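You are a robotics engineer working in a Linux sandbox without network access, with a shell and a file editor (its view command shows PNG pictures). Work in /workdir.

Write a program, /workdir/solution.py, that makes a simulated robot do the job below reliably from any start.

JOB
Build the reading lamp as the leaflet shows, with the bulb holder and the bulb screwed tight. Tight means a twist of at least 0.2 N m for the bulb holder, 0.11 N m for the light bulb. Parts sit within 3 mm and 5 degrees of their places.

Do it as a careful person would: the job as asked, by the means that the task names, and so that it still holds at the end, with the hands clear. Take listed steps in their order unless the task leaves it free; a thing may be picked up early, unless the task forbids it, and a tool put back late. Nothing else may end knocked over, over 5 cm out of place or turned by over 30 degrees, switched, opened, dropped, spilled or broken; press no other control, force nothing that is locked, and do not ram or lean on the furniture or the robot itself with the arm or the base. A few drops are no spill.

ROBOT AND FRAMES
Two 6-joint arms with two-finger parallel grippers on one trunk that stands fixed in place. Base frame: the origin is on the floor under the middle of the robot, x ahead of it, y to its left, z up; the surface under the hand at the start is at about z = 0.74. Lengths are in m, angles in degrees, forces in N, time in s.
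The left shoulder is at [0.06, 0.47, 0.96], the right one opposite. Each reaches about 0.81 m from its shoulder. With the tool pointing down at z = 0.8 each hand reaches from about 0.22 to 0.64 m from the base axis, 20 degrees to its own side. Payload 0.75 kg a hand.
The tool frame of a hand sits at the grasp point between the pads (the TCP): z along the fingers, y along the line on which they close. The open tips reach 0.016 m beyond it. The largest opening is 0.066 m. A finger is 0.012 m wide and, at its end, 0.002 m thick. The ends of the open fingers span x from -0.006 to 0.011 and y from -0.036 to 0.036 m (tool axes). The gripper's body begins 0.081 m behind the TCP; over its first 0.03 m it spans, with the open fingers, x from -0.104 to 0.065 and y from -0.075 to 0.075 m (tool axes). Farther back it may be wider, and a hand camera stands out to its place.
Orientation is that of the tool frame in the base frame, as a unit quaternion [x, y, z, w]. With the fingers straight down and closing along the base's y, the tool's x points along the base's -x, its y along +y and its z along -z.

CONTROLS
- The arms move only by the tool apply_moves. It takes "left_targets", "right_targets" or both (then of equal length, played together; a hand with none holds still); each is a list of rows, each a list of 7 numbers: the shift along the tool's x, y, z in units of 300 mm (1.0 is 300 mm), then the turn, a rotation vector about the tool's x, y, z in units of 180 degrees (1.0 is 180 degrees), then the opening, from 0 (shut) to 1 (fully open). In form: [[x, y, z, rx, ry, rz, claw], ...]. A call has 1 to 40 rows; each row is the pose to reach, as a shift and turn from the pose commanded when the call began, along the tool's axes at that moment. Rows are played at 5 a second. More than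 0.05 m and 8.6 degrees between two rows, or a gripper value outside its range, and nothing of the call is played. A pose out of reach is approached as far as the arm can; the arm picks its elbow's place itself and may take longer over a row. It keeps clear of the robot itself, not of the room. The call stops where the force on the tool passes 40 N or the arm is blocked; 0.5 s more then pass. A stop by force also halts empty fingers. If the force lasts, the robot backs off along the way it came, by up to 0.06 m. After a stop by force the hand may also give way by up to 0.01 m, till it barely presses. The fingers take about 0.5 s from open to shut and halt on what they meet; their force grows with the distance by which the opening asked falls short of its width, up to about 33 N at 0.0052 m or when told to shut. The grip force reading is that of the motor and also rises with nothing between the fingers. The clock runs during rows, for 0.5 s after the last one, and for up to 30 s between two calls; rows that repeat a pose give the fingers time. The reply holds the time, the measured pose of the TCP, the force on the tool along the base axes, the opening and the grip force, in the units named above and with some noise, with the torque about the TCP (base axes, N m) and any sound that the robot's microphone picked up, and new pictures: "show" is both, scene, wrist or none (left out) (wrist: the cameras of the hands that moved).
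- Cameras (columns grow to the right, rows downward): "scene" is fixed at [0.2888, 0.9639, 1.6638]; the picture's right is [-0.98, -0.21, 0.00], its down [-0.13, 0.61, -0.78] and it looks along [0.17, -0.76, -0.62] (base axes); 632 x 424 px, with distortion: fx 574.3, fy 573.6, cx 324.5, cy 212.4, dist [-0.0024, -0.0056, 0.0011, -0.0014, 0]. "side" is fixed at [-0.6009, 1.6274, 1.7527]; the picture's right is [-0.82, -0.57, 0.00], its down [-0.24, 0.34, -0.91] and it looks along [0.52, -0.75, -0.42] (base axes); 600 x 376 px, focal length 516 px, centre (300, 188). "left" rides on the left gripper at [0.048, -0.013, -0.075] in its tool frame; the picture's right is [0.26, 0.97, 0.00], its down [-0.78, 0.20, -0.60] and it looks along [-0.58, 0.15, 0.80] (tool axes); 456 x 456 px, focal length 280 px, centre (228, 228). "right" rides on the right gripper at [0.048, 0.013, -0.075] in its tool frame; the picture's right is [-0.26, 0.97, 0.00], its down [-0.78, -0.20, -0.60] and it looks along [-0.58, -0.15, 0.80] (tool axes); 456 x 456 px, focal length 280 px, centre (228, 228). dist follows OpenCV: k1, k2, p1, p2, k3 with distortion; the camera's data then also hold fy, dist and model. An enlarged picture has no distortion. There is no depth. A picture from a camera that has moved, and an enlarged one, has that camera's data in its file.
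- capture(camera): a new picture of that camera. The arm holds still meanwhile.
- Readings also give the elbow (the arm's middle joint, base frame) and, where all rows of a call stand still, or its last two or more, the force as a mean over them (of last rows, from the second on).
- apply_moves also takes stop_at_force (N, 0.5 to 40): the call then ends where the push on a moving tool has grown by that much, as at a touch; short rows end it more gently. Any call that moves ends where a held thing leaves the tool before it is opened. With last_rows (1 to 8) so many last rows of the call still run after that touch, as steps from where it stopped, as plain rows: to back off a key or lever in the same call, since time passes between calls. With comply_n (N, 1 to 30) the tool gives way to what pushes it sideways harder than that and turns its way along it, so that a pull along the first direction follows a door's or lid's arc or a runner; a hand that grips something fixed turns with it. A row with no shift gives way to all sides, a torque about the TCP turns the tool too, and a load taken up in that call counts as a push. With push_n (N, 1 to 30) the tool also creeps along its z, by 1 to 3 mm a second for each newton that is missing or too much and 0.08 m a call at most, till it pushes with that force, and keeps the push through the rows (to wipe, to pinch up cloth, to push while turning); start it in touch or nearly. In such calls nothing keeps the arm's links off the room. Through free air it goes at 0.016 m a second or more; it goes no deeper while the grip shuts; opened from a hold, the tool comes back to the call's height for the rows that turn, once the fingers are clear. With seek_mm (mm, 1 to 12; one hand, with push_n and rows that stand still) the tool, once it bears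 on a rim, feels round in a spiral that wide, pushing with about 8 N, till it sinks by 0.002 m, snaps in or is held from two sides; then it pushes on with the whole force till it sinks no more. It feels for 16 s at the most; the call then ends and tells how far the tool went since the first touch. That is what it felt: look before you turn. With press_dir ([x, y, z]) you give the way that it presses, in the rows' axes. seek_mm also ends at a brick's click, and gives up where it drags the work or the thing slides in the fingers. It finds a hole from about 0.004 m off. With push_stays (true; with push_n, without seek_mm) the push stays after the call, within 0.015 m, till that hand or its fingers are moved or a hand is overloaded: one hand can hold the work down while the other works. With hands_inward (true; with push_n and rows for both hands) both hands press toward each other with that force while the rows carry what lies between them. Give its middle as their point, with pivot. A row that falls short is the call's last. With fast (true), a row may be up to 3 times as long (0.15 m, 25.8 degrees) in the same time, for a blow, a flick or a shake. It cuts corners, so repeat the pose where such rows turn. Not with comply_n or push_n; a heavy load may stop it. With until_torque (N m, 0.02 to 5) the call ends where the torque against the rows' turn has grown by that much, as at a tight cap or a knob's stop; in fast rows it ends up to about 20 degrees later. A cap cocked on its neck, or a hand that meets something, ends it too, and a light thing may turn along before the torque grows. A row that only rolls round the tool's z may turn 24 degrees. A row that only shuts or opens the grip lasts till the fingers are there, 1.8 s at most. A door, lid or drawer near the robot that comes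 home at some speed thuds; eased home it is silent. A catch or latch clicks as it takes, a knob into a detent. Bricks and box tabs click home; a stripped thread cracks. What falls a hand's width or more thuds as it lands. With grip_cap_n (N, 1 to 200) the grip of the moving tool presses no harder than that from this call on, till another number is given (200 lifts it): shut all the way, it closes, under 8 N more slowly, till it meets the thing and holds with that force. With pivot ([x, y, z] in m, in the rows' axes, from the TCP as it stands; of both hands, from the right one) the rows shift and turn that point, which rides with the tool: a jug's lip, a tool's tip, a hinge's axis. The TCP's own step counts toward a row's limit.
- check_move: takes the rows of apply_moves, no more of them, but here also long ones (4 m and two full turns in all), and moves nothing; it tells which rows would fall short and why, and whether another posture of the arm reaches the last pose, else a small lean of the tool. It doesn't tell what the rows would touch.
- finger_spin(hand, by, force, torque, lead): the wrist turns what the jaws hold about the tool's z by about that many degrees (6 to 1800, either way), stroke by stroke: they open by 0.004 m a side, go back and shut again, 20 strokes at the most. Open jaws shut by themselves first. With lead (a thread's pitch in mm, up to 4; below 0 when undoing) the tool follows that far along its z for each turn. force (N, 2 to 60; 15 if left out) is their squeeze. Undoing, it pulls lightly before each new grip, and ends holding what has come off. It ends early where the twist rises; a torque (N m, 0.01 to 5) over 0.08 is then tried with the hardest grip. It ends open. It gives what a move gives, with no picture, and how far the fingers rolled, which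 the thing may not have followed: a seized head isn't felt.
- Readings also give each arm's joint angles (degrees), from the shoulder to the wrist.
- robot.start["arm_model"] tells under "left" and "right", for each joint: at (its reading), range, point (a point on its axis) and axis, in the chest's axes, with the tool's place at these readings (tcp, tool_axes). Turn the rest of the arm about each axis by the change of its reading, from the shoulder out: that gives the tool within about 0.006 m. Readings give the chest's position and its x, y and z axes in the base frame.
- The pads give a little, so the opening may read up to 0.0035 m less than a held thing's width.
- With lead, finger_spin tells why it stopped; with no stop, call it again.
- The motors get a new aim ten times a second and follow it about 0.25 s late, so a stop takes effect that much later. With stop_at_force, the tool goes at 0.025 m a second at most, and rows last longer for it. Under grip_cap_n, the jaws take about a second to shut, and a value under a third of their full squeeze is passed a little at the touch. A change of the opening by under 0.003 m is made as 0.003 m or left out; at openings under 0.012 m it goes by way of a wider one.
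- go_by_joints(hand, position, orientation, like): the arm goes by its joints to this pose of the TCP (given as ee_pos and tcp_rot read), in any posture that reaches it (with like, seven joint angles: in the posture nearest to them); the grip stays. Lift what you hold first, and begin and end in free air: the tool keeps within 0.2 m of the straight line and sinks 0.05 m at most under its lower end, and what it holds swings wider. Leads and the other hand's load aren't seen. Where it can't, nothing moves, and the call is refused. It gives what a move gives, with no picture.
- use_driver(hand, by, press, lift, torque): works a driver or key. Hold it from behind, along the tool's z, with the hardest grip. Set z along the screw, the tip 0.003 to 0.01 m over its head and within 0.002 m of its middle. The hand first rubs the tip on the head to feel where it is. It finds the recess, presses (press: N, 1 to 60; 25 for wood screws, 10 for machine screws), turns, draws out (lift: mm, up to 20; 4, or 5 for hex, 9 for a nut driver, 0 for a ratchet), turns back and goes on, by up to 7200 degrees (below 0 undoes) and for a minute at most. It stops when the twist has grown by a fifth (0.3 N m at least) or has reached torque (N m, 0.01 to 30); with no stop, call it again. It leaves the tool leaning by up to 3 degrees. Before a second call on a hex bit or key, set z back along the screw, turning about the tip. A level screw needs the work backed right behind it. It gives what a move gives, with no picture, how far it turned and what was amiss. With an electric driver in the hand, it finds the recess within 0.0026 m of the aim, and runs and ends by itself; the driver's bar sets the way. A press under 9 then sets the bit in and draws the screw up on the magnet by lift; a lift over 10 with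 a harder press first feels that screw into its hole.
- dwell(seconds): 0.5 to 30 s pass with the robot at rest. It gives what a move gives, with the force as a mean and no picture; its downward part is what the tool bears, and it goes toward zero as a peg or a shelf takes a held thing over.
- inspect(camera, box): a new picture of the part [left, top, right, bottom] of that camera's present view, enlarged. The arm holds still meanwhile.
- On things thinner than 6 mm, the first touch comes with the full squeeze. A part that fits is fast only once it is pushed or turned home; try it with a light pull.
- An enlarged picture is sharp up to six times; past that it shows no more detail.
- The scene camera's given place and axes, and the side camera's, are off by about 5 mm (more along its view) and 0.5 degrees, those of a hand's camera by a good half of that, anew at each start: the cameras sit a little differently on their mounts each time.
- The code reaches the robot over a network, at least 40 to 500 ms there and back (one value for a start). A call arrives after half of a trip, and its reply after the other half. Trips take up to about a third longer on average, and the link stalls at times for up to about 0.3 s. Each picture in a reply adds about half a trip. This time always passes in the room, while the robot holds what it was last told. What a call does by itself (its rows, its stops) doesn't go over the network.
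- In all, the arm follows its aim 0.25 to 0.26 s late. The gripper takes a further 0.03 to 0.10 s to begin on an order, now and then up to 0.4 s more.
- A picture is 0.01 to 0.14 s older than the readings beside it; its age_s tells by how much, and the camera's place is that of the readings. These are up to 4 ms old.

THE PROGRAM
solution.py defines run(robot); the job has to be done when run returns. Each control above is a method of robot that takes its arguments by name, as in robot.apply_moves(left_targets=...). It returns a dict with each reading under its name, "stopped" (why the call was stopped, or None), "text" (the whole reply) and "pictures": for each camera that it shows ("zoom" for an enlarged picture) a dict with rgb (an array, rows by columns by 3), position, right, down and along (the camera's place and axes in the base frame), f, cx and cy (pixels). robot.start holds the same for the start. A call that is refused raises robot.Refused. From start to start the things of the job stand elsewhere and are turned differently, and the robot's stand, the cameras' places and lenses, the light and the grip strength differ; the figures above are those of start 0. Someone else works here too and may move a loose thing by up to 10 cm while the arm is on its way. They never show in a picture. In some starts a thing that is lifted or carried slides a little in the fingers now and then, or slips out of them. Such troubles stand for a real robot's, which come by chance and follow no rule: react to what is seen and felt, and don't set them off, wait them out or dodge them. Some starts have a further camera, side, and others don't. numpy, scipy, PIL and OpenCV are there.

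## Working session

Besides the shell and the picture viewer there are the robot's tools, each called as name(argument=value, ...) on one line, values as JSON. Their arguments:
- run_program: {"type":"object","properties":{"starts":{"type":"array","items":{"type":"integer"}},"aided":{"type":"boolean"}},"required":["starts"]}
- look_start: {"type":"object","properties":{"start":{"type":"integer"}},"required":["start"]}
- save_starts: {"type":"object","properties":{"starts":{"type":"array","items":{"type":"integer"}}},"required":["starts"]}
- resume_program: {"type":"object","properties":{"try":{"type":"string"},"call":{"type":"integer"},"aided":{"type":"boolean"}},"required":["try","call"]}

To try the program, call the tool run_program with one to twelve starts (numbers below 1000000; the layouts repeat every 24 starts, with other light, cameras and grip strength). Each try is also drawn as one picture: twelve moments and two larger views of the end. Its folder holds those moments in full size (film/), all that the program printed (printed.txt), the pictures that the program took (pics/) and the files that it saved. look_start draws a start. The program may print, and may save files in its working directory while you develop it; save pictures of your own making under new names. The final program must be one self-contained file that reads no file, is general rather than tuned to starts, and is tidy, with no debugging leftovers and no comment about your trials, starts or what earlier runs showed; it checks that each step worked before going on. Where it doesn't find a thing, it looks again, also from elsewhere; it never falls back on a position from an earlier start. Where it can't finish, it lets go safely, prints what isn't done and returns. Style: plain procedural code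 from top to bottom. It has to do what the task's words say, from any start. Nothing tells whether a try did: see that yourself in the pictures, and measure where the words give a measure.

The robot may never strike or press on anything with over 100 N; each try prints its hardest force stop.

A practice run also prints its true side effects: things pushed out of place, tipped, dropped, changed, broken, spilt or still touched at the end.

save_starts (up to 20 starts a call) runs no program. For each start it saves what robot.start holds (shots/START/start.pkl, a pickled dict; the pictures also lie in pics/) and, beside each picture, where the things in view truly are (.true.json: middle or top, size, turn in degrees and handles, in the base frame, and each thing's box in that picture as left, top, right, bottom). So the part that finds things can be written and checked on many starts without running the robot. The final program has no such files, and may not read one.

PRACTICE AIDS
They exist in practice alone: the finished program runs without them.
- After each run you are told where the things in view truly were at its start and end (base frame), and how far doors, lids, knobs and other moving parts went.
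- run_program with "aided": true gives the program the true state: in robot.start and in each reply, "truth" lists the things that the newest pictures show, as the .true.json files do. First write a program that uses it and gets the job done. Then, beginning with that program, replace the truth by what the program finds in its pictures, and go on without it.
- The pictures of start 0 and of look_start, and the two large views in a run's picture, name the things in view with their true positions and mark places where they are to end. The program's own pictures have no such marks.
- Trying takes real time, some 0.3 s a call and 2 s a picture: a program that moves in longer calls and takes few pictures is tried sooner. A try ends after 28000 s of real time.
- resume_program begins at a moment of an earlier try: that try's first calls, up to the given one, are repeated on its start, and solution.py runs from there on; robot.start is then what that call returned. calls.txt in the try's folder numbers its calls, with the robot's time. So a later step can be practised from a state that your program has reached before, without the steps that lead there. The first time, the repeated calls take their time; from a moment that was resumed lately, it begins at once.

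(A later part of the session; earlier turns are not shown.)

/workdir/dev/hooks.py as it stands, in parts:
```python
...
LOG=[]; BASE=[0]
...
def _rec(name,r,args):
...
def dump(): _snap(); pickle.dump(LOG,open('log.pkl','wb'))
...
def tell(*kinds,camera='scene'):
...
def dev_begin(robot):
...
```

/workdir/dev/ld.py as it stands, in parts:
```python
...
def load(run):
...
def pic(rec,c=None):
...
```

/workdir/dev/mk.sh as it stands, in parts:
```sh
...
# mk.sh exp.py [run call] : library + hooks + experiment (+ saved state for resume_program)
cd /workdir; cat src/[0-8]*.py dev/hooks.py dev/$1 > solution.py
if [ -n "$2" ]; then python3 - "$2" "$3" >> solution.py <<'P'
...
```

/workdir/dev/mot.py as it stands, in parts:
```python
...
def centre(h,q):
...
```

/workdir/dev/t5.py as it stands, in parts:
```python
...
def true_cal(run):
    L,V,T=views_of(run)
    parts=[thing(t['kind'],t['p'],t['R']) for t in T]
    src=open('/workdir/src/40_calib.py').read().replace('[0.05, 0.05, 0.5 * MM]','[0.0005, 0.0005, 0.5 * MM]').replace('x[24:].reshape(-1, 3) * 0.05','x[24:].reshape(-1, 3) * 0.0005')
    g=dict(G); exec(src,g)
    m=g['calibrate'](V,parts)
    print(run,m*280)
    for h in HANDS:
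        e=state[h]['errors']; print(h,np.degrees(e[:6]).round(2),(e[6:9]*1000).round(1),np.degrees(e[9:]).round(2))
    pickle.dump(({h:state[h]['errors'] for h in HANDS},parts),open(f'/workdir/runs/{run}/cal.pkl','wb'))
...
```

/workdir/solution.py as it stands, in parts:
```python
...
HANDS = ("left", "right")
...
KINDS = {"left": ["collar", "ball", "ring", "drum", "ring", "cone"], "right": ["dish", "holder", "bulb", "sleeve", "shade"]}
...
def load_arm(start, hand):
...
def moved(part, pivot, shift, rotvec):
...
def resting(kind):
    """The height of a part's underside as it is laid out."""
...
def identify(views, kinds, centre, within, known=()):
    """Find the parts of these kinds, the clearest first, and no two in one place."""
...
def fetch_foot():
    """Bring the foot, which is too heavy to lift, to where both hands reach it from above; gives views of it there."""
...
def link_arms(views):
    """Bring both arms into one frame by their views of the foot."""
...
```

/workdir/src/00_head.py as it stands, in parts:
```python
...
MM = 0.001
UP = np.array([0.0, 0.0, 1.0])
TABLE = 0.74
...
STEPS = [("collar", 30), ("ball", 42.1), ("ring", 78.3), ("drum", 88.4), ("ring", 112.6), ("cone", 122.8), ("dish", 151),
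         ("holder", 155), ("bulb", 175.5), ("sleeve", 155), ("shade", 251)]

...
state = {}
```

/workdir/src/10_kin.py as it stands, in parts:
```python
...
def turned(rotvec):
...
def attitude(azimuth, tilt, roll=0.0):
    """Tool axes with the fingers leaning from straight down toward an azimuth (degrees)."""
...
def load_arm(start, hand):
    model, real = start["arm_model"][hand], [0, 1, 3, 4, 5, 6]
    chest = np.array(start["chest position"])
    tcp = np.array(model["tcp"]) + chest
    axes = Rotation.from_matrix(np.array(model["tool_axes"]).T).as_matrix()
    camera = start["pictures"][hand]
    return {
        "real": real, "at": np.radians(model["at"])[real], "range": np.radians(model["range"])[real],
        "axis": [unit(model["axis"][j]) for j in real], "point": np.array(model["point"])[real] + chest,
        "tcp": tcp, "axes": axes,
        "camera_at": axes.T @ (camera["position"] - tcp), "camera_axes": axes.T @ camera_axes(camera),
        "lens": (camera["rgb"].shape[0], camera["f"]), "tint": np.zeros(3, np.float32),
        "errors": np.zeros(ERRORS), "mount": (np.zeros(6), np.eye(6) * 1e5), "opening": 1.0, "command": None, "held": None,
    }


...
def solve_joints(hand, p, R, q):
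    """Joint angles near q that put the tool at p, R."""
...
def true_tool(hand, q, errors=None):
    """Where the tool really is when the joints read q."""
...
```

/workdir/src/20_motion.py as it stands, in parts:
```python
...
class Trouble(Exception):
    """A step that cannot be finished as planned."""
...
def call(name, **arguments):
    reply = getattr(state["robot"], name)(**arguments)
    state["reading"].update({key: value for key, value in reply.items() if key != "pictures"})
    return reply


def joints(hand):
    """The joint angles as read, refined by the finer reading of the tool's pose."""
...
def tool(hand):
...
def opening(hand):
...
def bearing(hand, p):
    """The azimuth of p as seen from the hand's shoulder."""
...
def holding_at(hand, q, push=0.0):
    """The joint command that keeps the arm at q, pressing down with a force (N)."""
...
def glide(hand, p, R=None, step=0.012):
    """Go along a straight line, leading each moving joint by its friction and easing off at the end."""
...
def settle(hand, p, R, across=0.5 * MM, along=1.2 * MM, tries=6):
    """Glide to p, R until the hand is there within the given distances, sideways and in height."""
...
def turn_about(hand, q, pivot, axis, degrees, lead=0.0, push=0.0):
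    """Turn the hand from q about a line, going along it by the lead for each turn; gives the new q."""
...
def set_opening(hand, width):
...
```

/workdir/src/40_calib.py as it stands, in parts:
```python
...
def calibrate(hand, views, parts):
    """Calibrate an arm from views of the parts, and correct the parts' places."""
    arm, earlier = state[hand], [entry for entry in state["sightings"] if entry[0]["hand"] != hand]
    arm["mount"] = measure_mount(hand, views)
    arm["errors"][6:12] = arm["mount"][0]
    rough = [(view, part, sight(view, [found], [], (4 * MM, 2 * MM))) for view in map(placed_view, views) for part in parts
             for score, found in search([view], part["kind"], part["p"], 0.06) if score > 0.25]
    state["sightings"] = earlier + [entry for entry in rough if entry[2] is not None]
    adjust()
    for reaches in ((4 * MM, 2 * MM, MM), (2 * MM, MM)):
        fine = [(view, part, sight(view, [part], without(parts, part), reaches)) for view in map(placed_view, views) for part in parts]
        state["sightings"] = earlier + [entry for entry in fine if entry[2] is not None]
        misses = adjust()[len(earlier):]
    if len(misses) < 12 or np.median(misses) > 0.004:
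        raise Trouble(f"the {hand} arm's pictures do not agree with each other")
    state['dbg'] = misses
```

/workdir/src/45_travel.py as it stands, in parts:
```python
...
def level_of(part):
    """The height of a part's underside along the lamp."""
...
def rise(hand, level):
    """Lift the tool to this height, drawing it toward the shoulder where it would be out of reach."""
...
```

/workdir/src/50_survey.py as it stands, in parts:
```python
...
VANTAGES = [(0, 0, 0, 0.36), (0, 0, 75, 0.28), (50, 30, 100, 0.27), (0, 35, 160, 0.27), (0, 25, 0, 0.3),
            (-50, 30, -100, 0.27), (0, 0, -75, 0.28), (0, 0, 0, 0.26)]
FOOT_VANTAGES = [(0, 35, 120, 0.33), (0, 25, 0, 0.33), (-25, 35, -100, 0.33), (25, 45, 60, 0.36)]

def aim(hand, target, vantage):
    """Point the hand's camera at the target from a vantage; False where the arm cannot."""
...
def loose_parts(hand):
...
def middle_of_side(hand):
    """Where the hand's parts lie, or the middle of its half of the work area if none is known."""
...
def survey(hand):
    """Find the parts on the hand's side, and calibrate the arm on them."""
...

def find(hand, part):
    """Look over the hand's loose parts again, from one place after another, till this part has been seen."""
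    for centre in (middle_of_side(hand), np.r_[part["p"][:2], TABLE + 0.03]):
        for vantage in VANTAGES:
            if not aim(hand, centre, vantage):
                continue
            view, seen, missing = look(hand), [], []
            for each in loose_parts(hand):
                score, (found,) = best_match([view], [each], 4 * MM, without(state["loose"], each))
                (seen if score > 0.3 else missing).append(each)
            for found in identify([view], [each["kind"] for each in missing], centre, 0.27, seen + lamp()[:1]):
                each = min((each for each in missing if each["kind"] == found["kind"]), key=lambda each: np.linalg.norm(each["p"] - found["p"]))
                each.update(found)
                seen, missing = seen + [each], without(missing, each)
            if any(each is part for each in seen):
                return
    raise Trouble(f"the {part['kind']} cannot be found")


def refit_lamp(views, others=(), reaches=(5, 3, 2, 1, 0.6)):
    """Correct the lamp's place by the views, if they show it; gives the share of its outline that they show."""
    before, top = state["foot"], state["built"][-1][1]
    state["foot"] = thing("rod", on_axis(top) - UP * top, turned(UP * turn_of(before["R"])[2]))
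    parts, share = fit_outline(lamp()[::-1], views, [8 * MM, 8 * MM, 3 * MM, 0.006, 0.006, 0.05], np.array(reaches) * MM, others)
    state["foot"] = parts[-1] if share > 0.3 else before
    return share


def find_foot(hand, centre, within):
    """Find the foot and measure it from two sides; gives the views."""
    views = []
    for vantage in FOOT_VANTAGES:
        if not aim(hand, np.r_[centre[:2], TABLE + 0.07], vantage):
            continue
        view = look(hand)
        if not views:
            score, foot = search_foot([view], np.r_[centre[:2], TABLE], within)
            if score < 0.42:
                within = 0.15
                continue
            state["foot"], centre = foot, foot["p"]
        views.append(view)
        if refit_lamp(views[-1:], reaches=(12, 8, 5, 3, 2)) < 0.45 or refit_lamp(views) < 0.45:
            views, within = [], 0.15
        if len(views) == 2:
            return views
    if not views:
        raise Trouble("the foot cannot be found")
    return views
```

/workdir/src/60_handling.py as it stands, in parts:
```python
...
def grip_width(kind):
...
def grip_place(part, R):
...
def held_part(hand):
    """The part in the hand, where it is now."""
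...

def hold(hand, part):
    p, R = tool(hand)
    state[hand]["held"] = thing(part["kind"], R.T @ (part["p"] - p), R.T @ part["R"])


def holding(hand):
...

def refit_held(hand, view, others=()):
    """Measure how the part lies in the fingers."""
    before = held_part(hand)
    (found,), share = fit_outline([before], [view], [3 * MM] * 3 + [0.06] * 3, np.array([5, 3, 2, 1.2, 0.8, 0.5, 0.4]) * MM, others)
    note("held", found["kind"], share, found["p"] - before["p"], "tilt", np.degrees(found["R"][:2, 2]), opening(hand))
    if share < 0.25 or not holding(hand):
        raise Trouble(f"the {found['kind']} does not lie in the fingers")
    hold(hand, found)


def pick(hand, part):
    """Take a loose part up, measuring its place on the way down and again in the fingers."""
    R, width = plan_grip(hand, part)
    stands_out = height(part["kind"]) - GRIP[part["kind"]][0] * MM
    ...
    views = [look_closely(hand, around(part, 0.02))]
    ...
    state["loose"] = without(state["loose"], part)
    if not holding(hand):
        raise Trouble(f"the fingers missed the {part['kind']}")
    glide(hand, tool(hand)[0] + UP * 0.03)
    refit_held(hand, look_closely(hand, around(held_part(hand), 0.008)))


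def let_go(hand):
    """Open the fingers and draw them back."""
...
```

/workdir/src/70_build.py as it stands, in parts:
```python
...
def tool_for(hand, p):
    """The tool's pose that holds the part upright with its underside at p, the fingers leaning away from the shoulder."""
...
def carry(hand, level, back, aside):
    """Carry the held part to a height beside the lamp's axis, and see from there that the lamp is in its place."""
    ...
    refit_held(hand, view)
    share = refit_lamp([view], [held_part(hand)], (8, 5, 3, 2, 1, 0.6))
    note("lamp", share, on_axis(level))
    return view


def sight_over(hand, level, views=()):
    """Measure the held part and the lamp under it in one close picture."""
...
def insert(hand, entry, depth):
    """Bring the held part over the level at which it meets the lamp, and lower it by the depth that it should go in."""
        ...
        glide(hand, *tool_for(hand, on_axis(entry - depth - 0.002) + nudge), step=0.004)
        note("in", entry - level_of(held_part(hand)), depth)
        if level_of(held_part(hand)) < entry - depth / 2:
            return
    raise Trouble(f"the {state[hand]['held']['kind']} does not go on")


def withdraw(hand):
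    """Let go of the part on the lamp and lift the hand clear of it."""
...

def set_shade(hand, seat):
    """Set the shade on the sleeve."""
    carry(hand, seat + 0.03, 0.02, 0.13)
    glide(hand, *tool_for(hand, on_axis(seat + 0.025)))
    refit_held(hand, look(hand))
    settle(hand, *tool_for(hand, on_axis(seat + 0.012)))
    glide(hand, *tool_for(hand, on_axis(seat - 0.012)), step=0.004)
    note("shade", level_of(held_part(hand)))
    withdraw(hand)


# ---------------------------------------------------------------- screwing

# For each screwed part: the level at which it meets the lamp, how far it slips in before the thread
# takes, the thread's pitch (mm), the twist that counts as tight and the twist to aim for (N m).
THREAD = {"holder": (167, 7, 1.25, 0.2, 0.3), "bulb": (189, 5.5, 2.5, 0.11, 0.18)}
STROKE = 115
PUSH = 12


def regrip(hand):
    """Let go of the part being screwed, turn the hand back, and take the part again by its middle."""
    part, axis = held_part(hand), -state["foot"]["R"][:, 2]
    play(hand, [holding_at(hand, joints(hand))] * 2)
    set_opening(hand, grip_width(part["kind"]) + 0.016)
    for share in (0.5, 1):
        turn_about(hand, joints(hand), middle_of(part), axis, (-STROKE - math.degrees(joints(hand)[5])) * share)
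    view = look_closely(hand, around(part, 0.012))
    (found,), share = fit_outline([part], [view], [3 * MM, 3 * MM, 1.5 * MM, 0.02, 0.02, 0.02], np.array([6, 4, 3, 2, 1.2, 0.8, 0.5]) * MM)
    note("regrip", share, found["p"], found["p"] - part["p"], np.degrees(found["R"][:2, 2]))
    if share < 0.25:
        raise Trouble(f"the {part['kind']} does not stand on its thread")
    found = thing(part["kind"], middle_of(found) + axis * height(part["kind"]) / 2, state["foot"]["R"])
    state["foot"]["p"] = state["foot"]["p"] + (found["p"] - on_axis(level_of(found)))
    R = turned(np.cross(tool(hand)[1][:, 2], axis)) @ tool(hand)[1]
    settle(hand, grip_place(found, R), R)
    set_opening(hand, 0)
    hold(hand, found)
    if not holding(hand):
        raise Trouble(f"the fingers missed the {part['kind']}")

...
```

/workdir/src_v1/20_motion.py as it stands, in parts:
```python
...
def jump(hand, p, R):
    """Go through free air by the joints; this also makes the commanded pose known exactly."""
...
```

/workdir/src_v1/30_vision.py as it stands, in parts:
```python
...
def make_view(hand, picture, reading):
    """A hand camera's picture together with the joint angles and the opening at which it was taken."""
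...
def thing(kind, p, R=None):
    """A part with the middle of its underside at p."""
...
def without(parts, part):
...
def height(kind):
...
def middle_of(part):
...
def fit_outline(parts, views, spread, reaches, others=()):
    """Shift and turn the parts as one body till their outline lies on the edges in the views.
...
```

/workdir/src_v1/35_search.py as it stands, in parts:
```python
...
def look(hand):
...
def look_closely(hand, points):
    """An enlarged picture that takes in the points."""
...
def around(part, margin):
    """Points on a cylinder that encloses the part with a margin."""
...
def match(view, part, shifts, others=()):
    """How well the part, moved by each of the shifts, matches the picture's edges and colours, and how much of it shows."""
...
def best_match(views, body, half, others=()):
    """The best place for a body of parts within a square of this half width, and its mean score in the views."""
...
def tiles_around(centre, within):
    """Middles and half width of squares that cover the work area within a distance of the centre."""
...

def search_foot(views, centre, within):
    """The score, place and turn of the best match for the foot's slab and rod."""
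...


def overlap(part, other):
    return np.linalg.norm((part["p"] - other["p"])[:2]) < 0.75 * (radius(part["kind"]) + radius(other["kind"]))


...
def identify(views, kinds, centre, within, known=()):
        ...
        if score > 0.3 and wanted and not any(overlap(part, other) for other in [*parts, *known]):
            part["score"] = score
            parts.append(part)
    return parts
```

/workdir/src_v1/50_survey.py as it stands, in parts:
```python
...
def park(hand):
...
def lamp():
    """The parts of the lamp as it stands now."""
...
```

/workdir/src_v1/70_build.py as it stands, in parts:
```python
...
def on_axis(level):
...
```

```bash
cd /workdir/dev; cut -c1-170 ../runs/028_start1/printed.txt | head -64
```

```text
  #457 t 872.2 roll -114.8 M 0.04 dq 0.13 drift [-0.2 -0.2  0.2] 0.0251 (173.0, -80.0, 35.0, [0.297, -0.091], 1)
  #459 t 875.8 roll -114.8 M 0.06 dq 0.12 drift [-0.2 -0.3  0.3] 0.0251 (173.0, -80.0, 35.0, [0.297, -0.091], 1)
  #461 t 879.2 roll -114.8 M -0.04 dq 0.18 drift [-0.4 -0.4  0.4] 0.0251 (173.0, -80.0, 35.0, [0.297, -0.091], 1)
  #463 t 882.9 roll -114.9 M 0.0 dq 0.21 drift [-0.5 -0.5  0.5] 0.0251 (173.0, -80.0, 35.0, [0.297, -0.091], 1)
  #465 t 886.4 roll -114.9 M 0.04 dq 0.21 drift [-0.5 -0.5  0.6] 0.0251 (173.0, -79.0, 35.0, [0.297, -0.091], 1)
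  #467 t 889.9 roll -114.9 M 0.03 dq 0.20 drift [-0.6 -0.5  0.6] 0.0251 (173.0, -79.0, 35.0, [0.297, -0.091], 1)
  #469 t 893.0 roll -66.4 M 0.03 dq -0.03 drift [ 0.7 -0.   0.7] 0.0251 (125.0, -81.0, 34.0, [0.297, -0.091], 1)
  #471 t 896.2 roll -18.9 M 0.05 dq 0.49 drift [ 0.8 -1.2  1.1] 0.0251 (77.0, -82.0, 33.0, [0.298, -0.092], 1)
  #473 t 899.7 roll -18.8 M 0.04 dq 0.40 drift [ 0.9 -1.7  1.3] 0.0251 (77.0, -82.0, 33.0, [0.298, -0.092], 0)
  #475 t 903.2 roll -18.7 M 0.04 dq 0.26 drift [ 0.8 -2.   1.4] 0.0251 (77.0, -82.0, 33.0, [0.298, -0.092], 0)
  #477 t 906.6 roll -18.7 M 0.05 dq 0.30 drift [ 0.8 -2.3  1.5] 0.0251 (77.0, -82.0, 33.0, [0.298, -0.092], 0)
  #479 t 910.1 roll -18.7 M 0.03 dq 0.31 drift [ 0.6 -2.5  1.6] 0.0251 (77.0, -82.0, 33.0, [0.299, -0.092], 0)
  #481 t 913.6 roll -18.7 M 0.05 dq 0.24 drift [ 0.7 -2.6  1.7] 0.0251 (77.0, -82.0, 33.0, [0.299, -0.092], 0)
  #483 t 917.1 roll -18.7 M 0.05 dq 0.26 drift [ 0.7 -2.8  1.8] 0.0251 (77.0, -82.0, 33.0, [0.299, -0.092], 0)
  #485 t 920.6 roll -18.7 M 0.01 dq 0.26 drift [ 0.7 -2.8  1.8] 0.0251 (77.0, -82.0, 33.0, [0.299, -0.092], 0)
  #487 t 924.2 roll -18.7 M 0.05 dq 0.27 drift [ 0.8 -2.8  1.8] 0.0251 (77.0, -82.0, 33.0, [0.299, -0.092], 0)
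  #489 t 926.3 roll -12.9 M 0.07 dq 0.46 drift [ 0.6 -2.8  1.8] 0.0251 (71.0, -82.0, 32.0, [0.299, -0.092], 0)
  #491 t 928.4 roll -6.9 M 0.1 dq 0.50 drift [ 0.5 -2.8  1.9] 0.0251 (62.0, -82.0, 32.0, [0.299, -0.092], 0)
  #493 t 930.5 roll -1.1 M 0.08 dq 0.59 drift [ 0.4 -3.2  2. ] 0.0251 (56.0, -82.0, 32.0, [0.299, -0.092], 0)
  #495 t 934.0 roll -0.7 M 0.07 dq 0.24 drift [ 0.4 -3.2  2. ] 0.0251 (56.0, -82.0, 31.0, [0.299, -0.092], 0)
  #497 t 937.6 roll -0.7 M 0.06 dq 0.24 drift [ 0.4 -3.2  2. ] 0.0251 (56.0, -82.0, 31.0, [0.299, -0.092], 0)
  #499 t 941.1 roll -0.7 M 0.02 dq 0.28 drift [ 0.4 -3.2  2. ] 0.0251 (56.0, -82.0, 31.0, [0.299, -0.092], 0)
  #501 t 944.6 roll -0.7 M 0.06 dq 0.28 drift [ 0.5 -3.2  2. ] 0.0251 (56.0, -82.0, 31.0, [0.299, -0.092], 0)
  #503 t 948.1 roll -0.7 M 0.02 dq 0.28 drift [ 0.5 -3.2  2. ] 0.0251 (56.0, -82.0, 31.0, [0.299, -0.092], 0)
  #505 t 951.6 roll -0.7 M 0.02 dq 0.28 drift [ 0.5 -3.2  2. ] 0.0251 (56.0, -82.0, 31.0, [0.299, -0.092], 0)
  #507 t 953.7 roll 5.1 M 0.06 dq 0.38 drift [ 0.3 -3.2  2.1] 0.0251 (50.0, -82.0, 31.0, [0.299, -0.092], 0)
  #509 t 955.8 roll 10.7 M 0.13 dq 0.77 drift [ 0.2 -3.2  2.1] 0.0251 (44.0, -82.0, 30.0, [0.299, -0.092], 0)
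  #511 t 958.0 roll 16.4 M 0.17 dq 1.06 drift [ 0.1 -3.4  2.1] 0.0251 (39.0, -82.0, 30.0, [0.299, -0.092], 0)
  #513 t 961.5 roll 16.8 M 0.1 dq 0.64 drift [ 0.1 -3.4  2.1] 0.0251 (38.0, -82.0, 29.0, [0.299, -0.092], 0)
  #515 t 965.1 roll 16.8 M 0.06 dq 0.64 drift [ 0.1 -3.4  2.1] 0.0251 (38.0, -82.0, 29.0, [0.298, -0.092], 0)
  #517 t 968.6 roll 16.8 M 0.09 dq 0.64 drift [ 0.1 -3.4  2.2] 0.0251 (38.0, -82.0, 29.0, [0.298, -0.092], 0)
  #519 t 972.1 roll 16.9 M 0.07 dq 0.55 drift [ 0.1 -3.3  2.2] 0.0251 (38.0, -82.0, 29.0, [0.298, -0.092], 0)
  #521 t 975.6 roll 16.9 M 0.05 dq 0.55 drift [ 0.1 -3.3  2.2] 0.0251 (38.0, -82.0, 29.0, [0.298, -0.092], 0)
  #523 t 979.1 roll 16.9 M 0.07 dq 0.55 drift [ 0.1 -3.3  2.2] 0.0251 (38.0, -82.0, 29.0, [0.298, -0.092], 0)
  #525 t 981.2 roll 22.3 M 0.22 dq 1.13 drift [-0.2 -3.7  2.4] 0.0248 (27.0, -82.0, 26.0, [0.299, -0.093], 0)
  #527 t 983.4 roll 27.6 M 0.36 dq 1.82 drift [-0.4 -3.7  2.4] 0.0248 (21.0, -82.0, 25.0, [0.299, -0.093], 0)
  #529 t 985.5 roll 34.0 M 0.34 dq 1.35 drift [ 0.4 -3.6  2.8] 0.025 (20.0, -82.0, 24.0, [0.299, -0.093], 0)
  #531 t 989.1 roll 34.8 M 0.14 dq 0.59 drift [ 0.3 -3.6  2.8] 0.025 (19.0, -82.0, 24.0, [0.299, -0.093], 0)
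  #533 t 992.6 roll 34.9 M 0.15 dq 0.48 drift [ 0.3 -3.6  2.8] 0.025 (19.0, -82.0, 24.0, [0.299, -0.093], 0)
  #535 t 996.1 roll 34.9 M 0.14 dq 0.48 drift [ 0.3 -3.6  2.8] 0.025 (19.0, -82.0, 24.0, [0.299, -0.093], 0)
  #537 t 999.7 roll 34.9 M 0.08 dq 0.48 drift [ 0.3 -3.6  2.8] 0.025 (19.0, -82.0, 24.0, [0.299, -0.093], 0)
  #539 t 1003.3 roll 34.9 M 0.08 dq 0.48 drift [ 0.3 -3.6  2.8] 0.025 (19.0, -82.0, 24.0, [0.299, -0.093], 0)
  #541 t 1006.8 roll 34.9 M 0.08 dq 0.48 drift [ 0.3 -3.6  2.8] 0.025 (19.0, -82.0, 24.0, [0.299, -0.093], 0)
  #545 (19.0, -82.0, 24.0, [0.299, -0.093], 0)
  #547 (19.0, -82.0, 24.0, [0.299, -0.093], 0)
  #549 (19.0, -82.0, 24.0, [0.299, -0.093], 0)
  #551 (19.0, -82.0, 24.0, [0.299, -0.093], 0)
```

```bash
cd /workdir/dev
cat > t31.py <<'E'
from vz import *
for run,a,b in (('026_start8',334,460),('026_start1',317,460),('026_start8',461,488),('026_start1',456,473)):
    L={r['n']:r for r in load(run)}; A=[]
    for n in range(a,b):
        r=L[n]
        if r['tag']!='apply_moves' or r['right_gripper_width']>.03 or r['right_wrist_force'][2]<3: continue
        state.update(r['state']); state['reading']=r; h='right'
        q=joints(h); qc=solve_joints(h,*state[h]['command'],q)
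        z=Rotation.from_quat(r['right_tcp_rot']).as_matrix()[:,2]
        A.append([r['right_moment'][2],-np.dot(r['right_moment'],z),np.degrees(qc-q)[5]])
    A=np.array(A); print(run,len(A),A.mean(0),A.std(0),np.corrcoef(A.T)[2,:2])
    if len(A)<30: print(A.T.round(2))
E
python3 t31.py
```

```text
026_start8 83 [0.023  0.0232 0.5139] [0.0256 0.0254 0.1691] [0.2384 0.3601]
026_start1 88 [0.054  0.0558 0.5107] [0.0273 0.0268 0.1485] [0.0401 0.1208]
026_start8 16 [0.2006 0.1956 1.1836] [0.1544 0.1549 0.5705] [0.9612 0.9583]
[[-0.01  0.    0.03  0.02  0.08  0.12  0.2   0.18  0.25  0.25  0.31  0.21  0.28  0.29  0.46  0.54]
 [-0.01  0.01  0.01  0.01  0.07  0.12  0.2   0.17  0.24  0.24  0.3   0.19  0.29  0.28  0.46  0.54]
 [ 0.46  0.61  0.52  0.66  0.48  0.79  1.1   0.97  1.52  1.36  1.46  1.41  1.3   1.82  2.23  2.24]]
026_start1 17 [0.1541 0.158  0.8859] [0.1161 0.1205 0.3317] [0.8963 0.8935]
[[0.04 0.06 0.   0.04 0.1  0.02 0.13 0.11 0.2  0.19 0.42 0.28 0.27 0.17 0.25 0.3  0.04]
 [0.03 0.05 0.   0.04 0.1  0.03 0.13 0.1  0.21 0.19 0.43 0.29 0.27 0.18 0.26 0.31 0.05]
 [0.63 0.66 0.63 0.43 0.65 0.39 0.81 0.72 0.86 1.29 1.33 1.47 1.25 1.01 1.   1.34 0.6 ]]
```

```bash
cd /workdir; rm -rf src_v2; cp -r src src_v2; python3 - <<'E'
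import re
def sub(f,a,b,n=1):
    s=open(f).read(); assert a in s,(f,a); open(f,'w').write(s.replace(a,b) if n==0 else s.replace(a,b,n))
sub('src/00_head.py','("shade", 251)]','("shade", 223)]')
# search for the lamp as it stands
s=open('src/35_search.py').read()
a=s.index('def search_foot'); b=s.index('def overlap')
s=s[:a]+'''def search_foot(view, centre, within):
    """The score, place and turn of the best match for the foot with the lowest of the parts on it."""
    places, half = tiles_around(centre, within)
    matches = (best_match([view], [thing(kind, p + UP * seat, turned(UP * yaw)) for kind, seat in state["built"][:5]], half)
               for p in places for yaw in np.radians(np.arange(0, 90, 7.5)))
    score, body = max(matches, key=lambda entry: entry[0])
    return score, body[0]


'''+s[b:]
s=s.replace('            part["score"] = score\n','')
open('src/35_search.py','w').write(s)
sub('src/10_kin.py','"command": None, "held": None,','"command": None,\n        "held": None, "taken_at": None, "moments": [],')
E
cat > dev/t32.py <<'E'
# test seen_on_lamp on the pictures after each placement
from vz import *
def note(*a): pass
def seen_on_lamp(views, kind, seat):
    if refit_lamp(views, [thing(kind, on_axis(seat))]) < 0.4:
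        return None,0,0
    part, axis = thing(kind, on_axis(seat), state["foot"]["R"]), state["foot"]["R"][:, 2]
    lifts = np.arange(0, max(height("rod") - seat, 0.024), 1.5 * MM)[:, None] * axis
    scores = sum(match(view, part, lifts, lamp())[0] for view in views) / len(views)
    part["p"] += lifts[scores.argmax()]
    play, lean = (2 * MM, 0.04) if kind in ("sleeve", "shade") else (0.4 * MM, 0.01)
    (part,), share = fit_outline([part], views, [play, play, 2 * MM, lean, lean, 1e-5], np.array([4, 2.5, 1.5, 1, 0.6]) * MM, lamp())
    return part,scores.max(),share
for run in ('026_start8','026_start1'):
    L=load(run); state['solids']={}
    for i,r in enumerate(L):
        if r['tag']=='capture' and r['args']['camera']=='scene' and L[i-1]['tag']=='capture':
            r=L[i-1]; h=r['args']['camera']
            import copy
            for neg in (0,1):
                state.update(copy.deepcopy(r['state'])); state['reading']=r
                v=make_view(h,pic(r),r)
                if neg:
                    if len(state['built'])-2>=len(STEPS): continue
                    kind,seat=STEPS[len(state['built'])-2]; seat*=MM
                else: kind,seat=state['built'].pop()
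                p,sc,sh=seen_on_lamp([v],kind,seat)
                print(run,r['n'],'ABSENT' if neg else '      ',kind,round(float(sc),2),round(sh,2),None if p is None else (np.round((p['p']-on_axis(seat))*1e3,1),np.round(np.degrees(p['R'][:2,2]-state['foot']['R'][:2,2]),1)))
E
cd dev; python3 t32.py
```

```text
026_start8 98        collar 0.0 0.97 (array([0.3, 0.2, 0.5]), array([-0.,  0.]))
026_start8 98 ABSENT ball 0.01 0.2 (array([ 0.6, -0.7, 98.7]), array([ 0.1, -0.2]))
026_start8 135        ball 0.57 0.69 (array([-0.1, -0.1, -0.4]), array([-0.2,  0.1]))
026_start8 135 ABSENT ring 0.02 0.25 (array([-0. , -0.1,  4.2]), array([ 0. , -0.1]))
026_start8 172        ring 0.59 0.85 (array([-0.1, -0.2,  1.2]), array([ 0., -0.]))
026_start8 172 ABSENT drum 0.06 0.19 (array([ 0.1, -0.7, 78.4]), array([ 0. , -0.2]))
026_start8 203        drum 0.46 0.63 (array([-0.3, -0.2,  1.2]), array([-0.3,  0.7]))
026_start8 203 ABSENT ring 0.0 0.27 (array([ 0.1,  0.2, -2.3]), array([-0.,  0.]))
026_start8 238        ring 0.59 0.82 (array([-0.4, -0.1,  0.8]), array([-0.1,  0.3]))
026_start8 238 ABSENT cone 0.02 0.17 (array([-0.1,  0.1, -1.2]), array([-0., -0.]))
026_start8 268        cone 0.48 0.79 (array([-0.4,  0. , -0.1]), array([-0. ,  0.1]))
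026_start8 268 ABSENT dish 0.0 0.12 (array([0.1, 0. , 1.1]), array([-0. , -0.1]))
026_start8 305        dish 0.56 0.63 (array([-0.1, -0.9,  1.2]), array([-0.3, -0.5]))
026_start8 305 ABSENT holder 0.0 0.12 (array([-0.2,  0.1,  8.2]), array([ 0.2, -0. ]))
026_start8 492        holder 0.49 0.67 (array([0.2, 0.1, 0.1]), array([0.7, 0.6]))
026_start8 492 ABSENT bulb 0.03 0.29 (array([-0.1,  0.2,  1.7]), array([-0.,  0.]))
026_start8 668        bulb 0.64 0.91 (array([ 0.6,  0.2, -0.4]), array([0.1, 0.1]))
026_start8 668 ABSENT sleeve 0.12 0.25 (array([ 3.1, -3.3, -0.4]), array([-1.1,  2.2]))
026_start8 701        sleeve 0.53 0.76 (array([-0.3,  0. , -2.5]), array([0.3, 0.2]))
026_start8 701 ABSENT shade 0.0 0 None
026_start8 730        shade 0.0 0 None
026_start1 94        collar 0.0 0.99 (array([ 0.2,  0.3, -0.2]), array([ 0., -0.]))
026_start1 94 ABSENT ball 0.03 0.23 (array([  0.9,  -0.4, 108.8]), array([-0., -0.]))
026_start1 124        ball 0.6 0.66 (array([-0.4, -0.2, -0. ]), array([-0.3,  0.3]))
026_start1 124 ABSENT ring 0.01 0.23 (array([ 0. , -0.1,  4.7]), array([ 0. , -0.1]))
026_start1 157        ring 0.58 0.84 (array([-0.4, -0.1,  0.9]), array([0. , 0.1]))
026_start1 157 ABSENT drum 0.01 0.1 (array([ 0.2, -0.1, 26.5]), array([-0. ,  0.1]))
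026_start1 190        drum 0.48 0.65 (array([-0.2,  0.1,  1.1]), array([-0.4,  0.8]))
026_start1 190 ABSENT ring 0.0 0.23 (array([ 0.1,  0.1, -2.2]), array([ 0., -0.]))
026_start1 227        ring 0.63 0.84 (array([-0.2,  0.5,  0.6]), array([-0.2,  0.6]))
026_start1 227 ABSENT cone 0.01 0.18 (array([ 0.1,  0.2, -2.4]), array([-0., -0.]))
026_start1 261        cone 0.5 0.84 (array([0.1, 0.1, 0.1]), array([-0.2,  0.1]))
026_start1 261 ABSENT dish 0.01 0.21 (array([ 0.1,  0.2, 22.8]), array([ 0., -0.]))
026_start1 292        dish 0.55 0.53 (array([-0.4, -0. ,  0.3]), array([-0.6, -0.7]))
026_start1 292 ABSENT holder 0.0 0.17 (array([-0.1,  0. ,  0.5]), array([0.2, 0.1]))
```

```bash
cd /workdir; python3 - <<'E'
def sub(f,a,b):
    s=open(f).read(); assert a in s,(f,a); open(f,'w').write(s.replace(a,b,1))
s=open('src/50_survey.py').read()
a=s.index('def find_foot')
s=s[:a]+'''def find_lamp(hand, centre, within, others=()):
    """Find the lamp, as far as it is built, and measure it from two sides; gives the views."""
    views = []
    for vantage in LAMP_VANTAGES:
        if not aim(hand, np.r_[centre[:2], TABLE + 0.07 + state["built"][-1][1] / 3], vantage):
            continue
        view = look(hand)
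        if not views:
            score, foot = search_foot(view, np.r_[centre[:2], TABLE], within)
            note("lamp search", score, foot["p"])
            if score < 0.35:
                within = 0.15
                continue
            state["foot"], centre = foot, foot["p"]
        views.append(view)
        covers = [thing(kind, on_axis(seat)) for kind, seat in others]
        if refit_lamp(views[-1:], covers, (12, 8, 5, 3, 2)) < 0.45 or refit_lamp(views, covers) < 0.45:
            views, within = [], 0.15
        if len(views) == 2:
            return views
    if not views:
        raise Trouble("the foot cannot be found")
    return views


def seen_on_lamp(views, kind, seat):
    """The part as the views show it on the lamp, at its seat or higher up; None if they do not."""
    if refit_lamp(views, [thing(kind, on_axis(seat))]) < 0.4:
        return None
    part = thing(kind, on_axis(seat), state["foot"]["R"])
    lifts = np.arange(0, max(height("rod") - seat, 0.024), 1.5 * MM)[:, None] * part["R"][:, 2]
    part["p"] += lifts[sum(match(view, part, lifts, lamp())[0] for view in views).argmax()]
    aside, lean = (2 * MM, 0.04) if kind in ("sleeve", "shade") else (0.4 * MM, 0.01)
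    (part,), share = fit_outline([part], views, [aside, aside, 2 * MM, lean, lean, 1e-5], np.array([4, 2.5, 1.5, 1, 0.6]) * MM, lamp())
    note("on lamp", kind, share, part["p"] - on_axis(seat), np.degrees(part["R"][:2, 2] - state["foot"]["R"][:2, 2]))
    return part if share > 0.42 else None


def in_place(part, seat):
    if part is None:
        return False
    off = (part["p"] - on_axis(seat)) @ state["foot"]["R"]
    return math.hypot(off[0], off[1]) < 2.5 * MM and abs(off[2]) < 3.5 * MM and part["R"][:, 2] @ state["foot"]["R"][:, 2] > 0.998
'''
s=s.replace('FOOT_VANTAGES','LAMP_VANTAGES')
open('src/50_survey.py','w').write(s)

s=open('src/60_handling.py').read()
s=s.replace('''    hold(hand, part)
    state["loose"] = without(state["loose"], part)
''','''    hold(hand, part)
    state[hand]["taken_at"] = tool(hand)
    state["loose"] = without(state["loose"], part)
''')
s+='''

def put_down(hand):
    """Set the held part back where it was taken."""
    p, R = state[hand]["taken_at"]
    jump(hand, p + UP * 0.11, R)
    settle(hand, p + UP * 0.025, R, MM, 3 * MM)
    glide(hand, p, R, step=0.005)
    state["loose"].append(thing(state[hand]["held"]["kind"], held_part(hand)["p"]))
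    let_go(hand)
    rise(hand, 0.93)
'''
open('src/60_handling.py','w').write(s)

s=open('src/70_build.py').read()
s=s.replace('find_foot(','find_lamp(')
s=s.replace('''    share = refit_lamp([view], [held_part(hand)], (8, 5, 3, 2, 1, 0.6))
    note("lamp", share, on_axis(level))
''','''    share = refit_lamp([view], [held_part(hand)], (8, 5, 3, 2, 1, 0.6))
    note("lamp", share, on_axis(level))
    if share < 0.42:
        raise Trouble("the lamp is no longer where it was seen")
''')
s=s.replace('''        note("in", entry - level_of(held_part(hand)), depth)
''','''        note("in", entry - level_of(held_part(hand)), depth)
        check_hold(hand)
''')
a=s.index('def set_shade'); 
s=s[:a]+'''def set_shade(hand, seat):
    """Lower the shade till it rests on the sleeve."""
    top = level_of(lamp()[-1]) + height("sleeve")
    carry(hand, top + 0.03, 0.02, 0.13)
    glide(hand, *tool_for(hand, on_axis(top + 0.02)))
    refit_held(hand, look(hand))
    settle(hand, *tool_for(hand, on_axis(seat + 0.016)))
    glide(hand, *tool_for(hand, on_axis(seat - 0.002)), step=0.004)
    note("shade", level_of(held_part(hand)) - seat)
    withdraw(hand)


# ---------------------------------------------------------------- screwing

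# For each screwed part: the level at which it meets the lamp, how far it slips in before the thread
# takes, the thread's pitch (mm), the twist that counts as tight and the twist to aim for (N m).
THREAD = {"holder": (167, 7, 1.25, 0.2, 0.26), "bulb": (189, 5.5, 2.5, 0.11, 0.16)}
STROKE = 115
PUSH = 12


def take_mounted(hand, part):
    """Measure a part that stands on its thread, and take it by its middle."""
    view, axis = look_closely(hand, around(part, 0.014)), state["foot"]["R"][:, 2]
    _, (found,) = best_match([view], [part], 8 * MM)
    (found,), share = fit_outline([found], [view], [3 * MM, 3 * MM, MM, 0.02, 0.02, 0.02], np.array([4, 3, 2, 1.2, 0.8, 0.5]) * MM)
    note("regrip", share, found["p"], found["p"] - part["p"], np.degrees(found["R"][:2, 2]))
    if share < 0.45:
        raise Trouble(f"the {part['kind']} is not seen on its thread")
    found = thing(part["kind"], middle_of(found) - axis * height(part["kind"]) / 2, state["foot"]["R"])
    state["foot"]["p"] = state["foot"]["p"] + (found["p"] - on_axis(level_of(found)))
    R = turned(np.cross(axis, tool(hand)[1][:, 2])) @ tool(hand)[1]
    settle(hand, grip_place(found, R), R, tries=4)
    set_opening(hand, 0)
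    hold(hand, found)
    check_hold(hand)


def regrip(hand):
    """Let go of the part being screwed, turn the hand back, and take the part again."""
    part = held_part(hand)
    play(hand, [holding_at(hand, joints(hand))] * 2)
    state[hand]["held"] = None
    set_opening(hand, grip_width(part["kind"]) + 0.02)
    for share in (0.5, 1):
        turn_about(hand, joints(hand), middle_of(part), -state["foot"]["R"][:, 2], (-STROKE - math.degrees(joints(hand)[5])) * share)
    take_mounted(hand, thing(part["kind"], on_axis(level_of(part)), state["foot"]["R"]))


def stroke(hand):
    """Turn the part on till the wrist is at its end, the part is tight or the fingers slip; records the twist that it bore."""
    kind, moments = state[hand]["held"]["kind"], state[hand]["moments"]
    _, _, pitch, _, aim_for = THREAD[kind]
    q, pivot, axis = joints(hand), middle_of(held_part(hand)), -state["foot"]["R"][:, 2]
    twists, slid = [0.0, 0.0], 0.0
    while math.degrees(q[5]) < STROKE and state["twist"][kind] < aim_for and abs(slid) < 2.5 * MM:
        loaded, before = len(twists) < 3 or max(twists[-2:]) > 0.075, held_part(hand)["p"]
        q = turn_about(hand, q, pivot, axis, 5 if loaded else 15, pitch * MM, PUSH)
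        moments.append(state["reading"][hand + "_moment"][2])
        twists.append(moments[-1] - np.median(moments[:30]))
        state["twist"][kind] = max(state["twist"][kind], np.median(twists[-3:]))
        slid = slid + (held_part(hand)["p"] - before) @ tool(hand)[1][:, 0] if loaded else 0.0
    note("stroke", np.round(twists[2:], 2), slid, tool(hand)[0] - true_tool(hand, q)[0])
    check_hold(hand)
    return np.median(twists[-3:])


def tighten(hand):
    """Turn the held part, stroke by stroke, till it is tight."""
    kind, hard_strokes = state[hand]["held"]["kind"], 0
    for _ in range(16):
        hard_strokes += stroke(hand) > 0.12
        if state["twist"][kind] >= THREAD[kind][4] or hard_strokes == 4:
            break
        regrip(hand)
    play(hand, [holding_at(hand, joints(hand))] * 2)
    note("screwed", kind, state["twist"][kind], np.median(state[hand]["moments"][:30]), level_of(held_part(hand)))
    withdraw(hand)


def screw_on(hand, seat):
    """Set the held part on its thread and screw it tight."""
    kind = state[hand]["held"]["kind"]
    entry, slip = np.array(THREAD[kind][:2]) * MM
    view = carry(hand, entry + 0.04, 0.0, 0.04)
    glide(hand, *tool_for(hand, on_axis(entry + 0.03)))
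    sight_over(hand, entry, [view])
    insert(hand, entry, slip)
    state["twist"][kind] = 0.0
    tighten(hand)


def screw_further(hand, part):
    """Come down on a part that stands on its thread, and screw it tight."""
    R = attitude(bearing(hand, part["p"]), 0)
    set_opening(hand, grip_width(part["kind"]) + 0.024)
    jump(hand, grip_place(part, R) + UP * 0.06, R)
    take_mounted(hand, part)
    tighten(hand)
'''
open('src/70_build.py','w').write(s)
sub('src/60_handling.py','''def refit_held(''','''def check_hold(hand):
    if not holding(hand):
        raise Trouble(f"the {state[hand]['held']['kind']} is not in the fingers")


def refit_held(''')
sub('src/60_handling.py','''    if not holding(hand):
        raise Trouble(f"the fingers missed the {part['kind']}")
''','''    check_hold(hand)
''')
E
sed -n 60,125p src/60_handling.py
```

```text
def holding(hand):
    return abs(opening(hand) + 1.5 * MM - grip_width(state[hand]["held"]["kind"])) < 4.5 * MM


def check_hold(hand):
    if not holding(hand):
        raise Trouble(f"the {state[hand]['held']['kind']} is not in the fingers")


def refit_held(hand, view, others=()):
    """Measure how the part lies in the fingers."""
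    before = held_part(hand)
    (found,), share = fit_outline([before], [view], [3 * MM] * 3 + [0.06] * 3, np.array([5, 3, 2, 1.2, 0.8, 0.5, 0.4]) * MM, others)
    note("held", found["kind"], share, found["p"] - before["p"], "tilt", np.degrees(found["R"][:2, 2]), opening(hand))
    if share < 0.25 or not holding(hand):
        raise Trouble(f"the {found['kind']} does not lie in the fingers")
    hold(hand, found)


def pick(hand, part):
    """Take a loose part up, measuring its place on the way down and again in the fingers."""
    R, width = plan_grip(hand, part)
    stands_out = height(part["kind"]) - GRIP[part["kind"]][0] * MM
    jump(hand, grip_place(part, R) - R[:, 2] * 0.09 + UP * 0.03, R)
    views = [look_closely(hand, around(part, 0.02))]
    refit_loose(part, views)
    glide(hand, grip_place(part, R) - R[:, 2] * max(0.035, stands_out + 0.02), R)
    views.append(look_closely(hand, around(part, 0.012)))
    refit_loose(part, views)
    set_opening(hand, width)
    settle(hand, grip_place(part, R) - R[:, 2] * (stands_out + 0.01), R, 1.2 * MM, 3 * MM)
    settle(hand, grip_place(part, R), R, 0.7 * MM, MM)
    set_opening(hand, 0)
    hold(hand, part)
    state[hand]["taken_at"] = tool(hand)
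    state["loose"] = without(state["loose"], part)
    check_hold(hand)
    glide(hand, tool(hand)[0] + UP * 0.03)
    refit_held(hand, look_closely(hand, around(held_part(hand), 0.008)))


def let_go(hand):
    """Open the fingers and draw them back."""
    state[hand]["held"] = None
    set_opening(hand, FULL_OPEN)
    p, R = tool(hand)
    glide(hand, p - R[:, 2] * 0.03)


def put_down(hand):
    """Set the held part back where it was taken."""
    p, R = state[hand]["taken_at"]
    jump(hand, p + UP * 0.11, R)
    settle(hand, p + UP * 0.025, R, MM, 3 * MM)
    glide(hand, p, R, step=0.005)
    state["loose"].append(thing(state[hand]["held"]["kind"], held_part(hand)["p"]))
    let_go(hand)
    rise(hand, 0.93)
```

```bash
cd /workdir; python3 - <<'E'
def sub(f,a,b):
    s=open(f).read(); assert a in s,(f,a); open(f,'w').write(s.replace(a,b,1))
s=open('src/60_handling.py').read()
a=s.index('def refit_held'); b=s.index('def pick')
s=s[:a]+'''def refit_held(hand, view):
    """Measure how the part lies in the fingers; where it is not clearly as before, see whether it has slid or swung."""
    check_hold(hand)
    before, (p, R) = held_part(hand), tool(hand)
    guesses = [moved(before, p, R @ [x * MM, 0, z * MM], R[:, 1] * swing) for x in (0, -5, 5) for z in (0, -5, 5) for swing in (0, -0.3, 0.3)]
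    found, share = before, 0.0
    for guess in guesses:
        (fitted,), fit = fit_outline([guess], [view], [3 * MM] * 3 + [0.06] * 3, np.array([5, 3, 2, 1.2, 0.8, 0.5, 0.4]) * MM)
        if fit > share + 0.05:
            found, share = fitted, fit
        if share > 0.6:
            break
    note("held", found["kind"], share, found["p"] - before["p"], "tilt", np.degrees(found["R"][:2, 2]), opening(hand))
    if share < 0.3:
        raise Trouble(f"the {found['kind']} is not seen in the fingers")
    hold(hand, found)


'''+s[b:]
open('src/60_handling.py','w').write(s)
sub('src/20_motion.py','''    reply = getattr(state["robot"], name)(**arguments)
''','''    try:
        reply = getattr(state["robot"], name)(**arguments)
    except state["robot"].Refused as refusal:
        raise Trouble(f"the robot refused a move ({refusal})") from None
''')
s=open('src/50_survey.py').read()
a=s.index('def find('); b=s.index('def refit_lamp')
s=s[:a]+'''def find(hand, part):
    """Look over the loose parts again, from one place after another, till this part has been seen."""
    for vantage in VANTAGES:
        for centre in (np.r_[part["p"][:2], TABLE + 0.03], middle_of_side(hand)):
            if not aim(hand, centre, vantage):
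                continue
            view, seen, missing = look(hand), [], []
            for each in loose_parts(hand):
                score, _ = best_match([view], [each], 4 * MM, without(state["loose"], each))
                hidden = each is not part and score == 0
                (seen if score > 0.3 or hidden else missing).append(each)
            for found in identify([view], [each["kind"] for each in missing], centre, 0.27, seen + lamp()[:1]):
                each = min((each for each in missing if each["kind"] == found["kind"]), key=lambda each: np.linalg.norm(each["p"] - found["p"]))
                note("found", each["kind"], each["p"], found["p"])
                each.update(found)
                seen, missing = seen + [each], without(missing, each)
            if any(each is part for each in seen):
                return
    raise Trouble(f"the {part['kind']} cannot be found")


'''+s[b:]
open('src/50_survey.py','w').write(s)
open('src/90_run.py','w').write('''

# ---------------------------------------------------------------- the job

SETTERS = {"holder": screw_on, "bulb": screw_on, "sleeve": set_sleeve, "shade": set_shade}


def steps_left():
    return STEPS[len(state["built"]) - 2:]


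def other_than(hand):
    return HANDS[hand == "left"]


def back_off(hand):
    """Open the fingers, unless they hold a free part, and lift the hand above the lamp."""
    held = state[hand]["held"]
    if held is None or held["kind"] in state["twist"] or not holding(hand):
        let_go(hand)
    top = max([0.9] + [part["p"][2] + height(part["kind"]) for part in lamp()])
    lowest = held_part(hand)["p"][2] if state[hand]["held"] else tool(hand)[0][2] - 0.03
    rise(hand, tool(hand)[0][2] + top + 0.012 - lowest)


def take_stock(hand, kind, seat, start_over):
    """After a mishap, get clear and see where the lamp and the part are; gives the part if it is on the lamp."""
    here = tool(hand)[0]
    back_off(hand)
    if state[hand]["held"]:
        if start_over:
            put_down(hand)
        park(hand)
        find_lamp(other_than(hand), state["foot"]["p"], 0.025)
        park(other_than(hand))
    elif [part["kind"] for part in state["loose"]].count(kind) < [each for each, _ in steps_left()].count(kind):
        mounted = seen_on_lamp(find_lamp(hand, state["foot"]["p"], 0.025, [(kind, seat)]), kind, seat)
        if mounted:
            return mounted
        state["twist"].pop(kind, None)
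        state["loose"].append(thing(kind, np.r_[here[:2], resting(kind)]))
    return None


def is_done(part, seat):
    return in_place(part, seat) and (part["kind"] not in THREAD or state["twist"].get(part["kind"], 0) >= THREAD[part["kind"]][3])


def add_part(hand, kind, seat):
    """Put a part on the lamp and see that it is in its place; after a mishap, look again and go on from there."""
    for attempt in range(9):
        try:
            mounted = take_stock(hand, kind, seat, attempt % 3 == 0) if attempt else None
            if is_done(mounted, seat):
                return
            if mounted and kind in THREAD:
                state["twist"].setdefault(kind, 0.0)
                screw_further(hand, mounted)
            else:
                if mounted:
                    raise Trouble(f"the {kind} is not in its place")
                elif not state[hand]["held"]:
                    part = next((part for part in state["loose"] if part["kind"] == kind), None)
                    if part is None:
                        raise Trouble(f"the {kind} has not been seen")
                    find(hand, part)
                    pick(hand, part)
                SETTERS.get(kind, thread_on)(hand, seat)
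            if is_done(seen_on_lamp([look(hand)], kind, seat), seat):
                return
        except Trouble as trouble:
            print(f"Looking again, as {trouble}.")
    raise Trouble(f"the {kind} could not be put in its place")


def get_ready():
    """Calibrate the arms, find the parts, and bring the foot within reach of both hands."""
    for hand in HANDS:
        park(hand)
    for hand in HANDS:
        survey(hand)
        park(hand)
    seen = [(fetch_foot(), lamp())]
    park("right")
    seen.append((find_lamp("left", state["foot"]["p"], 0.05), lamp()))
    link_arms(seen)


def build():
    for kind, seat in steps_left():
        hand = "left" if kind in KINDS["left"] else "right"
        note("=====", kind)
        add_part(hand, kind, seat * MM)
        state["built"].append((kind, seat * MM))
        if kind == KINDS[hand][-1]:
            park(hand)


def stand_down(hand):
    """Put down what the hand holds and take it out of the way."""
    try:
        back_off(hand)
        if state[hand]["held"]:
            put_down(hand)
        park(hand)
    except Trouble as trouble:
        print(f"The {hand} hand stays where it is, as {trouble}.")


def run(robot):
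    state.update(robot=robot, reading=dict(robot.start), solids={}, sightings=[], loose=[], foot=None,
                 built=[("rod", 0), ("slab", 0)], twist={})
    for hand in HANDS:
        state[hand] = load_arm(robot.start, hand)
    try:
        get_ready()
        build()
        print("The lamp is built.")
    except Trouble as trouble:
        print(f"Stopped, as {trouble}. Not done: {', '.join(kind for kind, _ in steps_left()) or 'clearing the hands'}.")
        for hand in HANDS:
            stand_down(hand)
''')
sub('src/40_calib.py',"    state['dbg'] = misses\n","    note(hand, np.percentile(misses * 280, [50, 90]), np.degrees(arm[\"errors\"][:6]).round(2), arm[\"errors\"][6:], len(parts))\n")
open('dev/job.py','w').write('''_back_off=back_off
def back_off(hand):
    kind=steps_left()[0][0] if steps_left() else 'shade'
    note('MISHAP',kind,'held' if state[hand]['held'] else 'empty',opening(hand),tool(hand)[0],'t',state['reading']['t'])
    _back_off(hand)
    if 'truth' in state['robot'].start: tell(kind,'rod')
_run=run
def run(robot):
    try:
        if 'SAVED' in globals():
            dev_begin(robot); state.setdefault('twist',{})
            for h in HANDS: state[h].setdefault('moments',[]); state[h].setdefault('taken_at',None)
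            try: build(); print('The lamp is built.')
            except Trouble as e: print('TROUBLE',e)
        else:
            state['reading']=dict(robot.start); _rec('start',robot.start,{}); LOG[0]['start']=dict(robot.start)
            _run(robot)
    except Exception: traceback.print_exc()
    finally:
        dump(); sys.stdout=sys.__stdout__ if False else sys.stdout
''')
E
sed -i 's/^        dump(); sys.stdout.*/        dump()/' dev/job.py
sed -i 's#src/\[0-8\]\*.py#src/[0-9]*.py#' dev/mk.sh; sed -i "s#src/\[0-8\]\*.py#src/[0-9]*.py#" dev/vz.py
python3 - <<'E'
s=open('/workdir/dev/hooks.py').read()
# notes go to a file only, so that replies stay short
s=s.replace("""def note(*a):
    print('  #%d'%(len(LOG)-1+BASE[0]),*[(np.round(x,4) if isinstance(x,(np.ndarray,float,np.floating)) else x) for x in a])""",
"""import builtins
def note(*a):
    with open('notes.txt','a') as f: builtins.print('  #%d'%(len(LOG)-1+BASE[0]),*[(np.round(x,4) if isinstance(x,(np.ndarray,float,np.floating)) else x) for x in a],file=f)
def print(*a):
    note('PRINT',*a); builtins.print(*[str(x)[:110] for x in a])""")
open('/workdir/dev/hooks.py','w').write(s)
E
echo "def note(*a): pass" >> dev/vz.py
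dev/mk.sh job.py; python3 -m pyflakes solution.py 2>/dev/null | head; grep -n "refit_held(" src/*.py
```

```text
src/60_handling.py:71:def refit_held(hand, view):
src/60_handling.py:108:    refit_held(hand, look_closely(hand, around(held_part(hand), 0.008)))
src/70_build.py:84:    refit_held(hand, view)
src/70_build.py:96:    refit_held(hand, view)
src/70_build.py:154:    refit_held(hand, look(hand))
```

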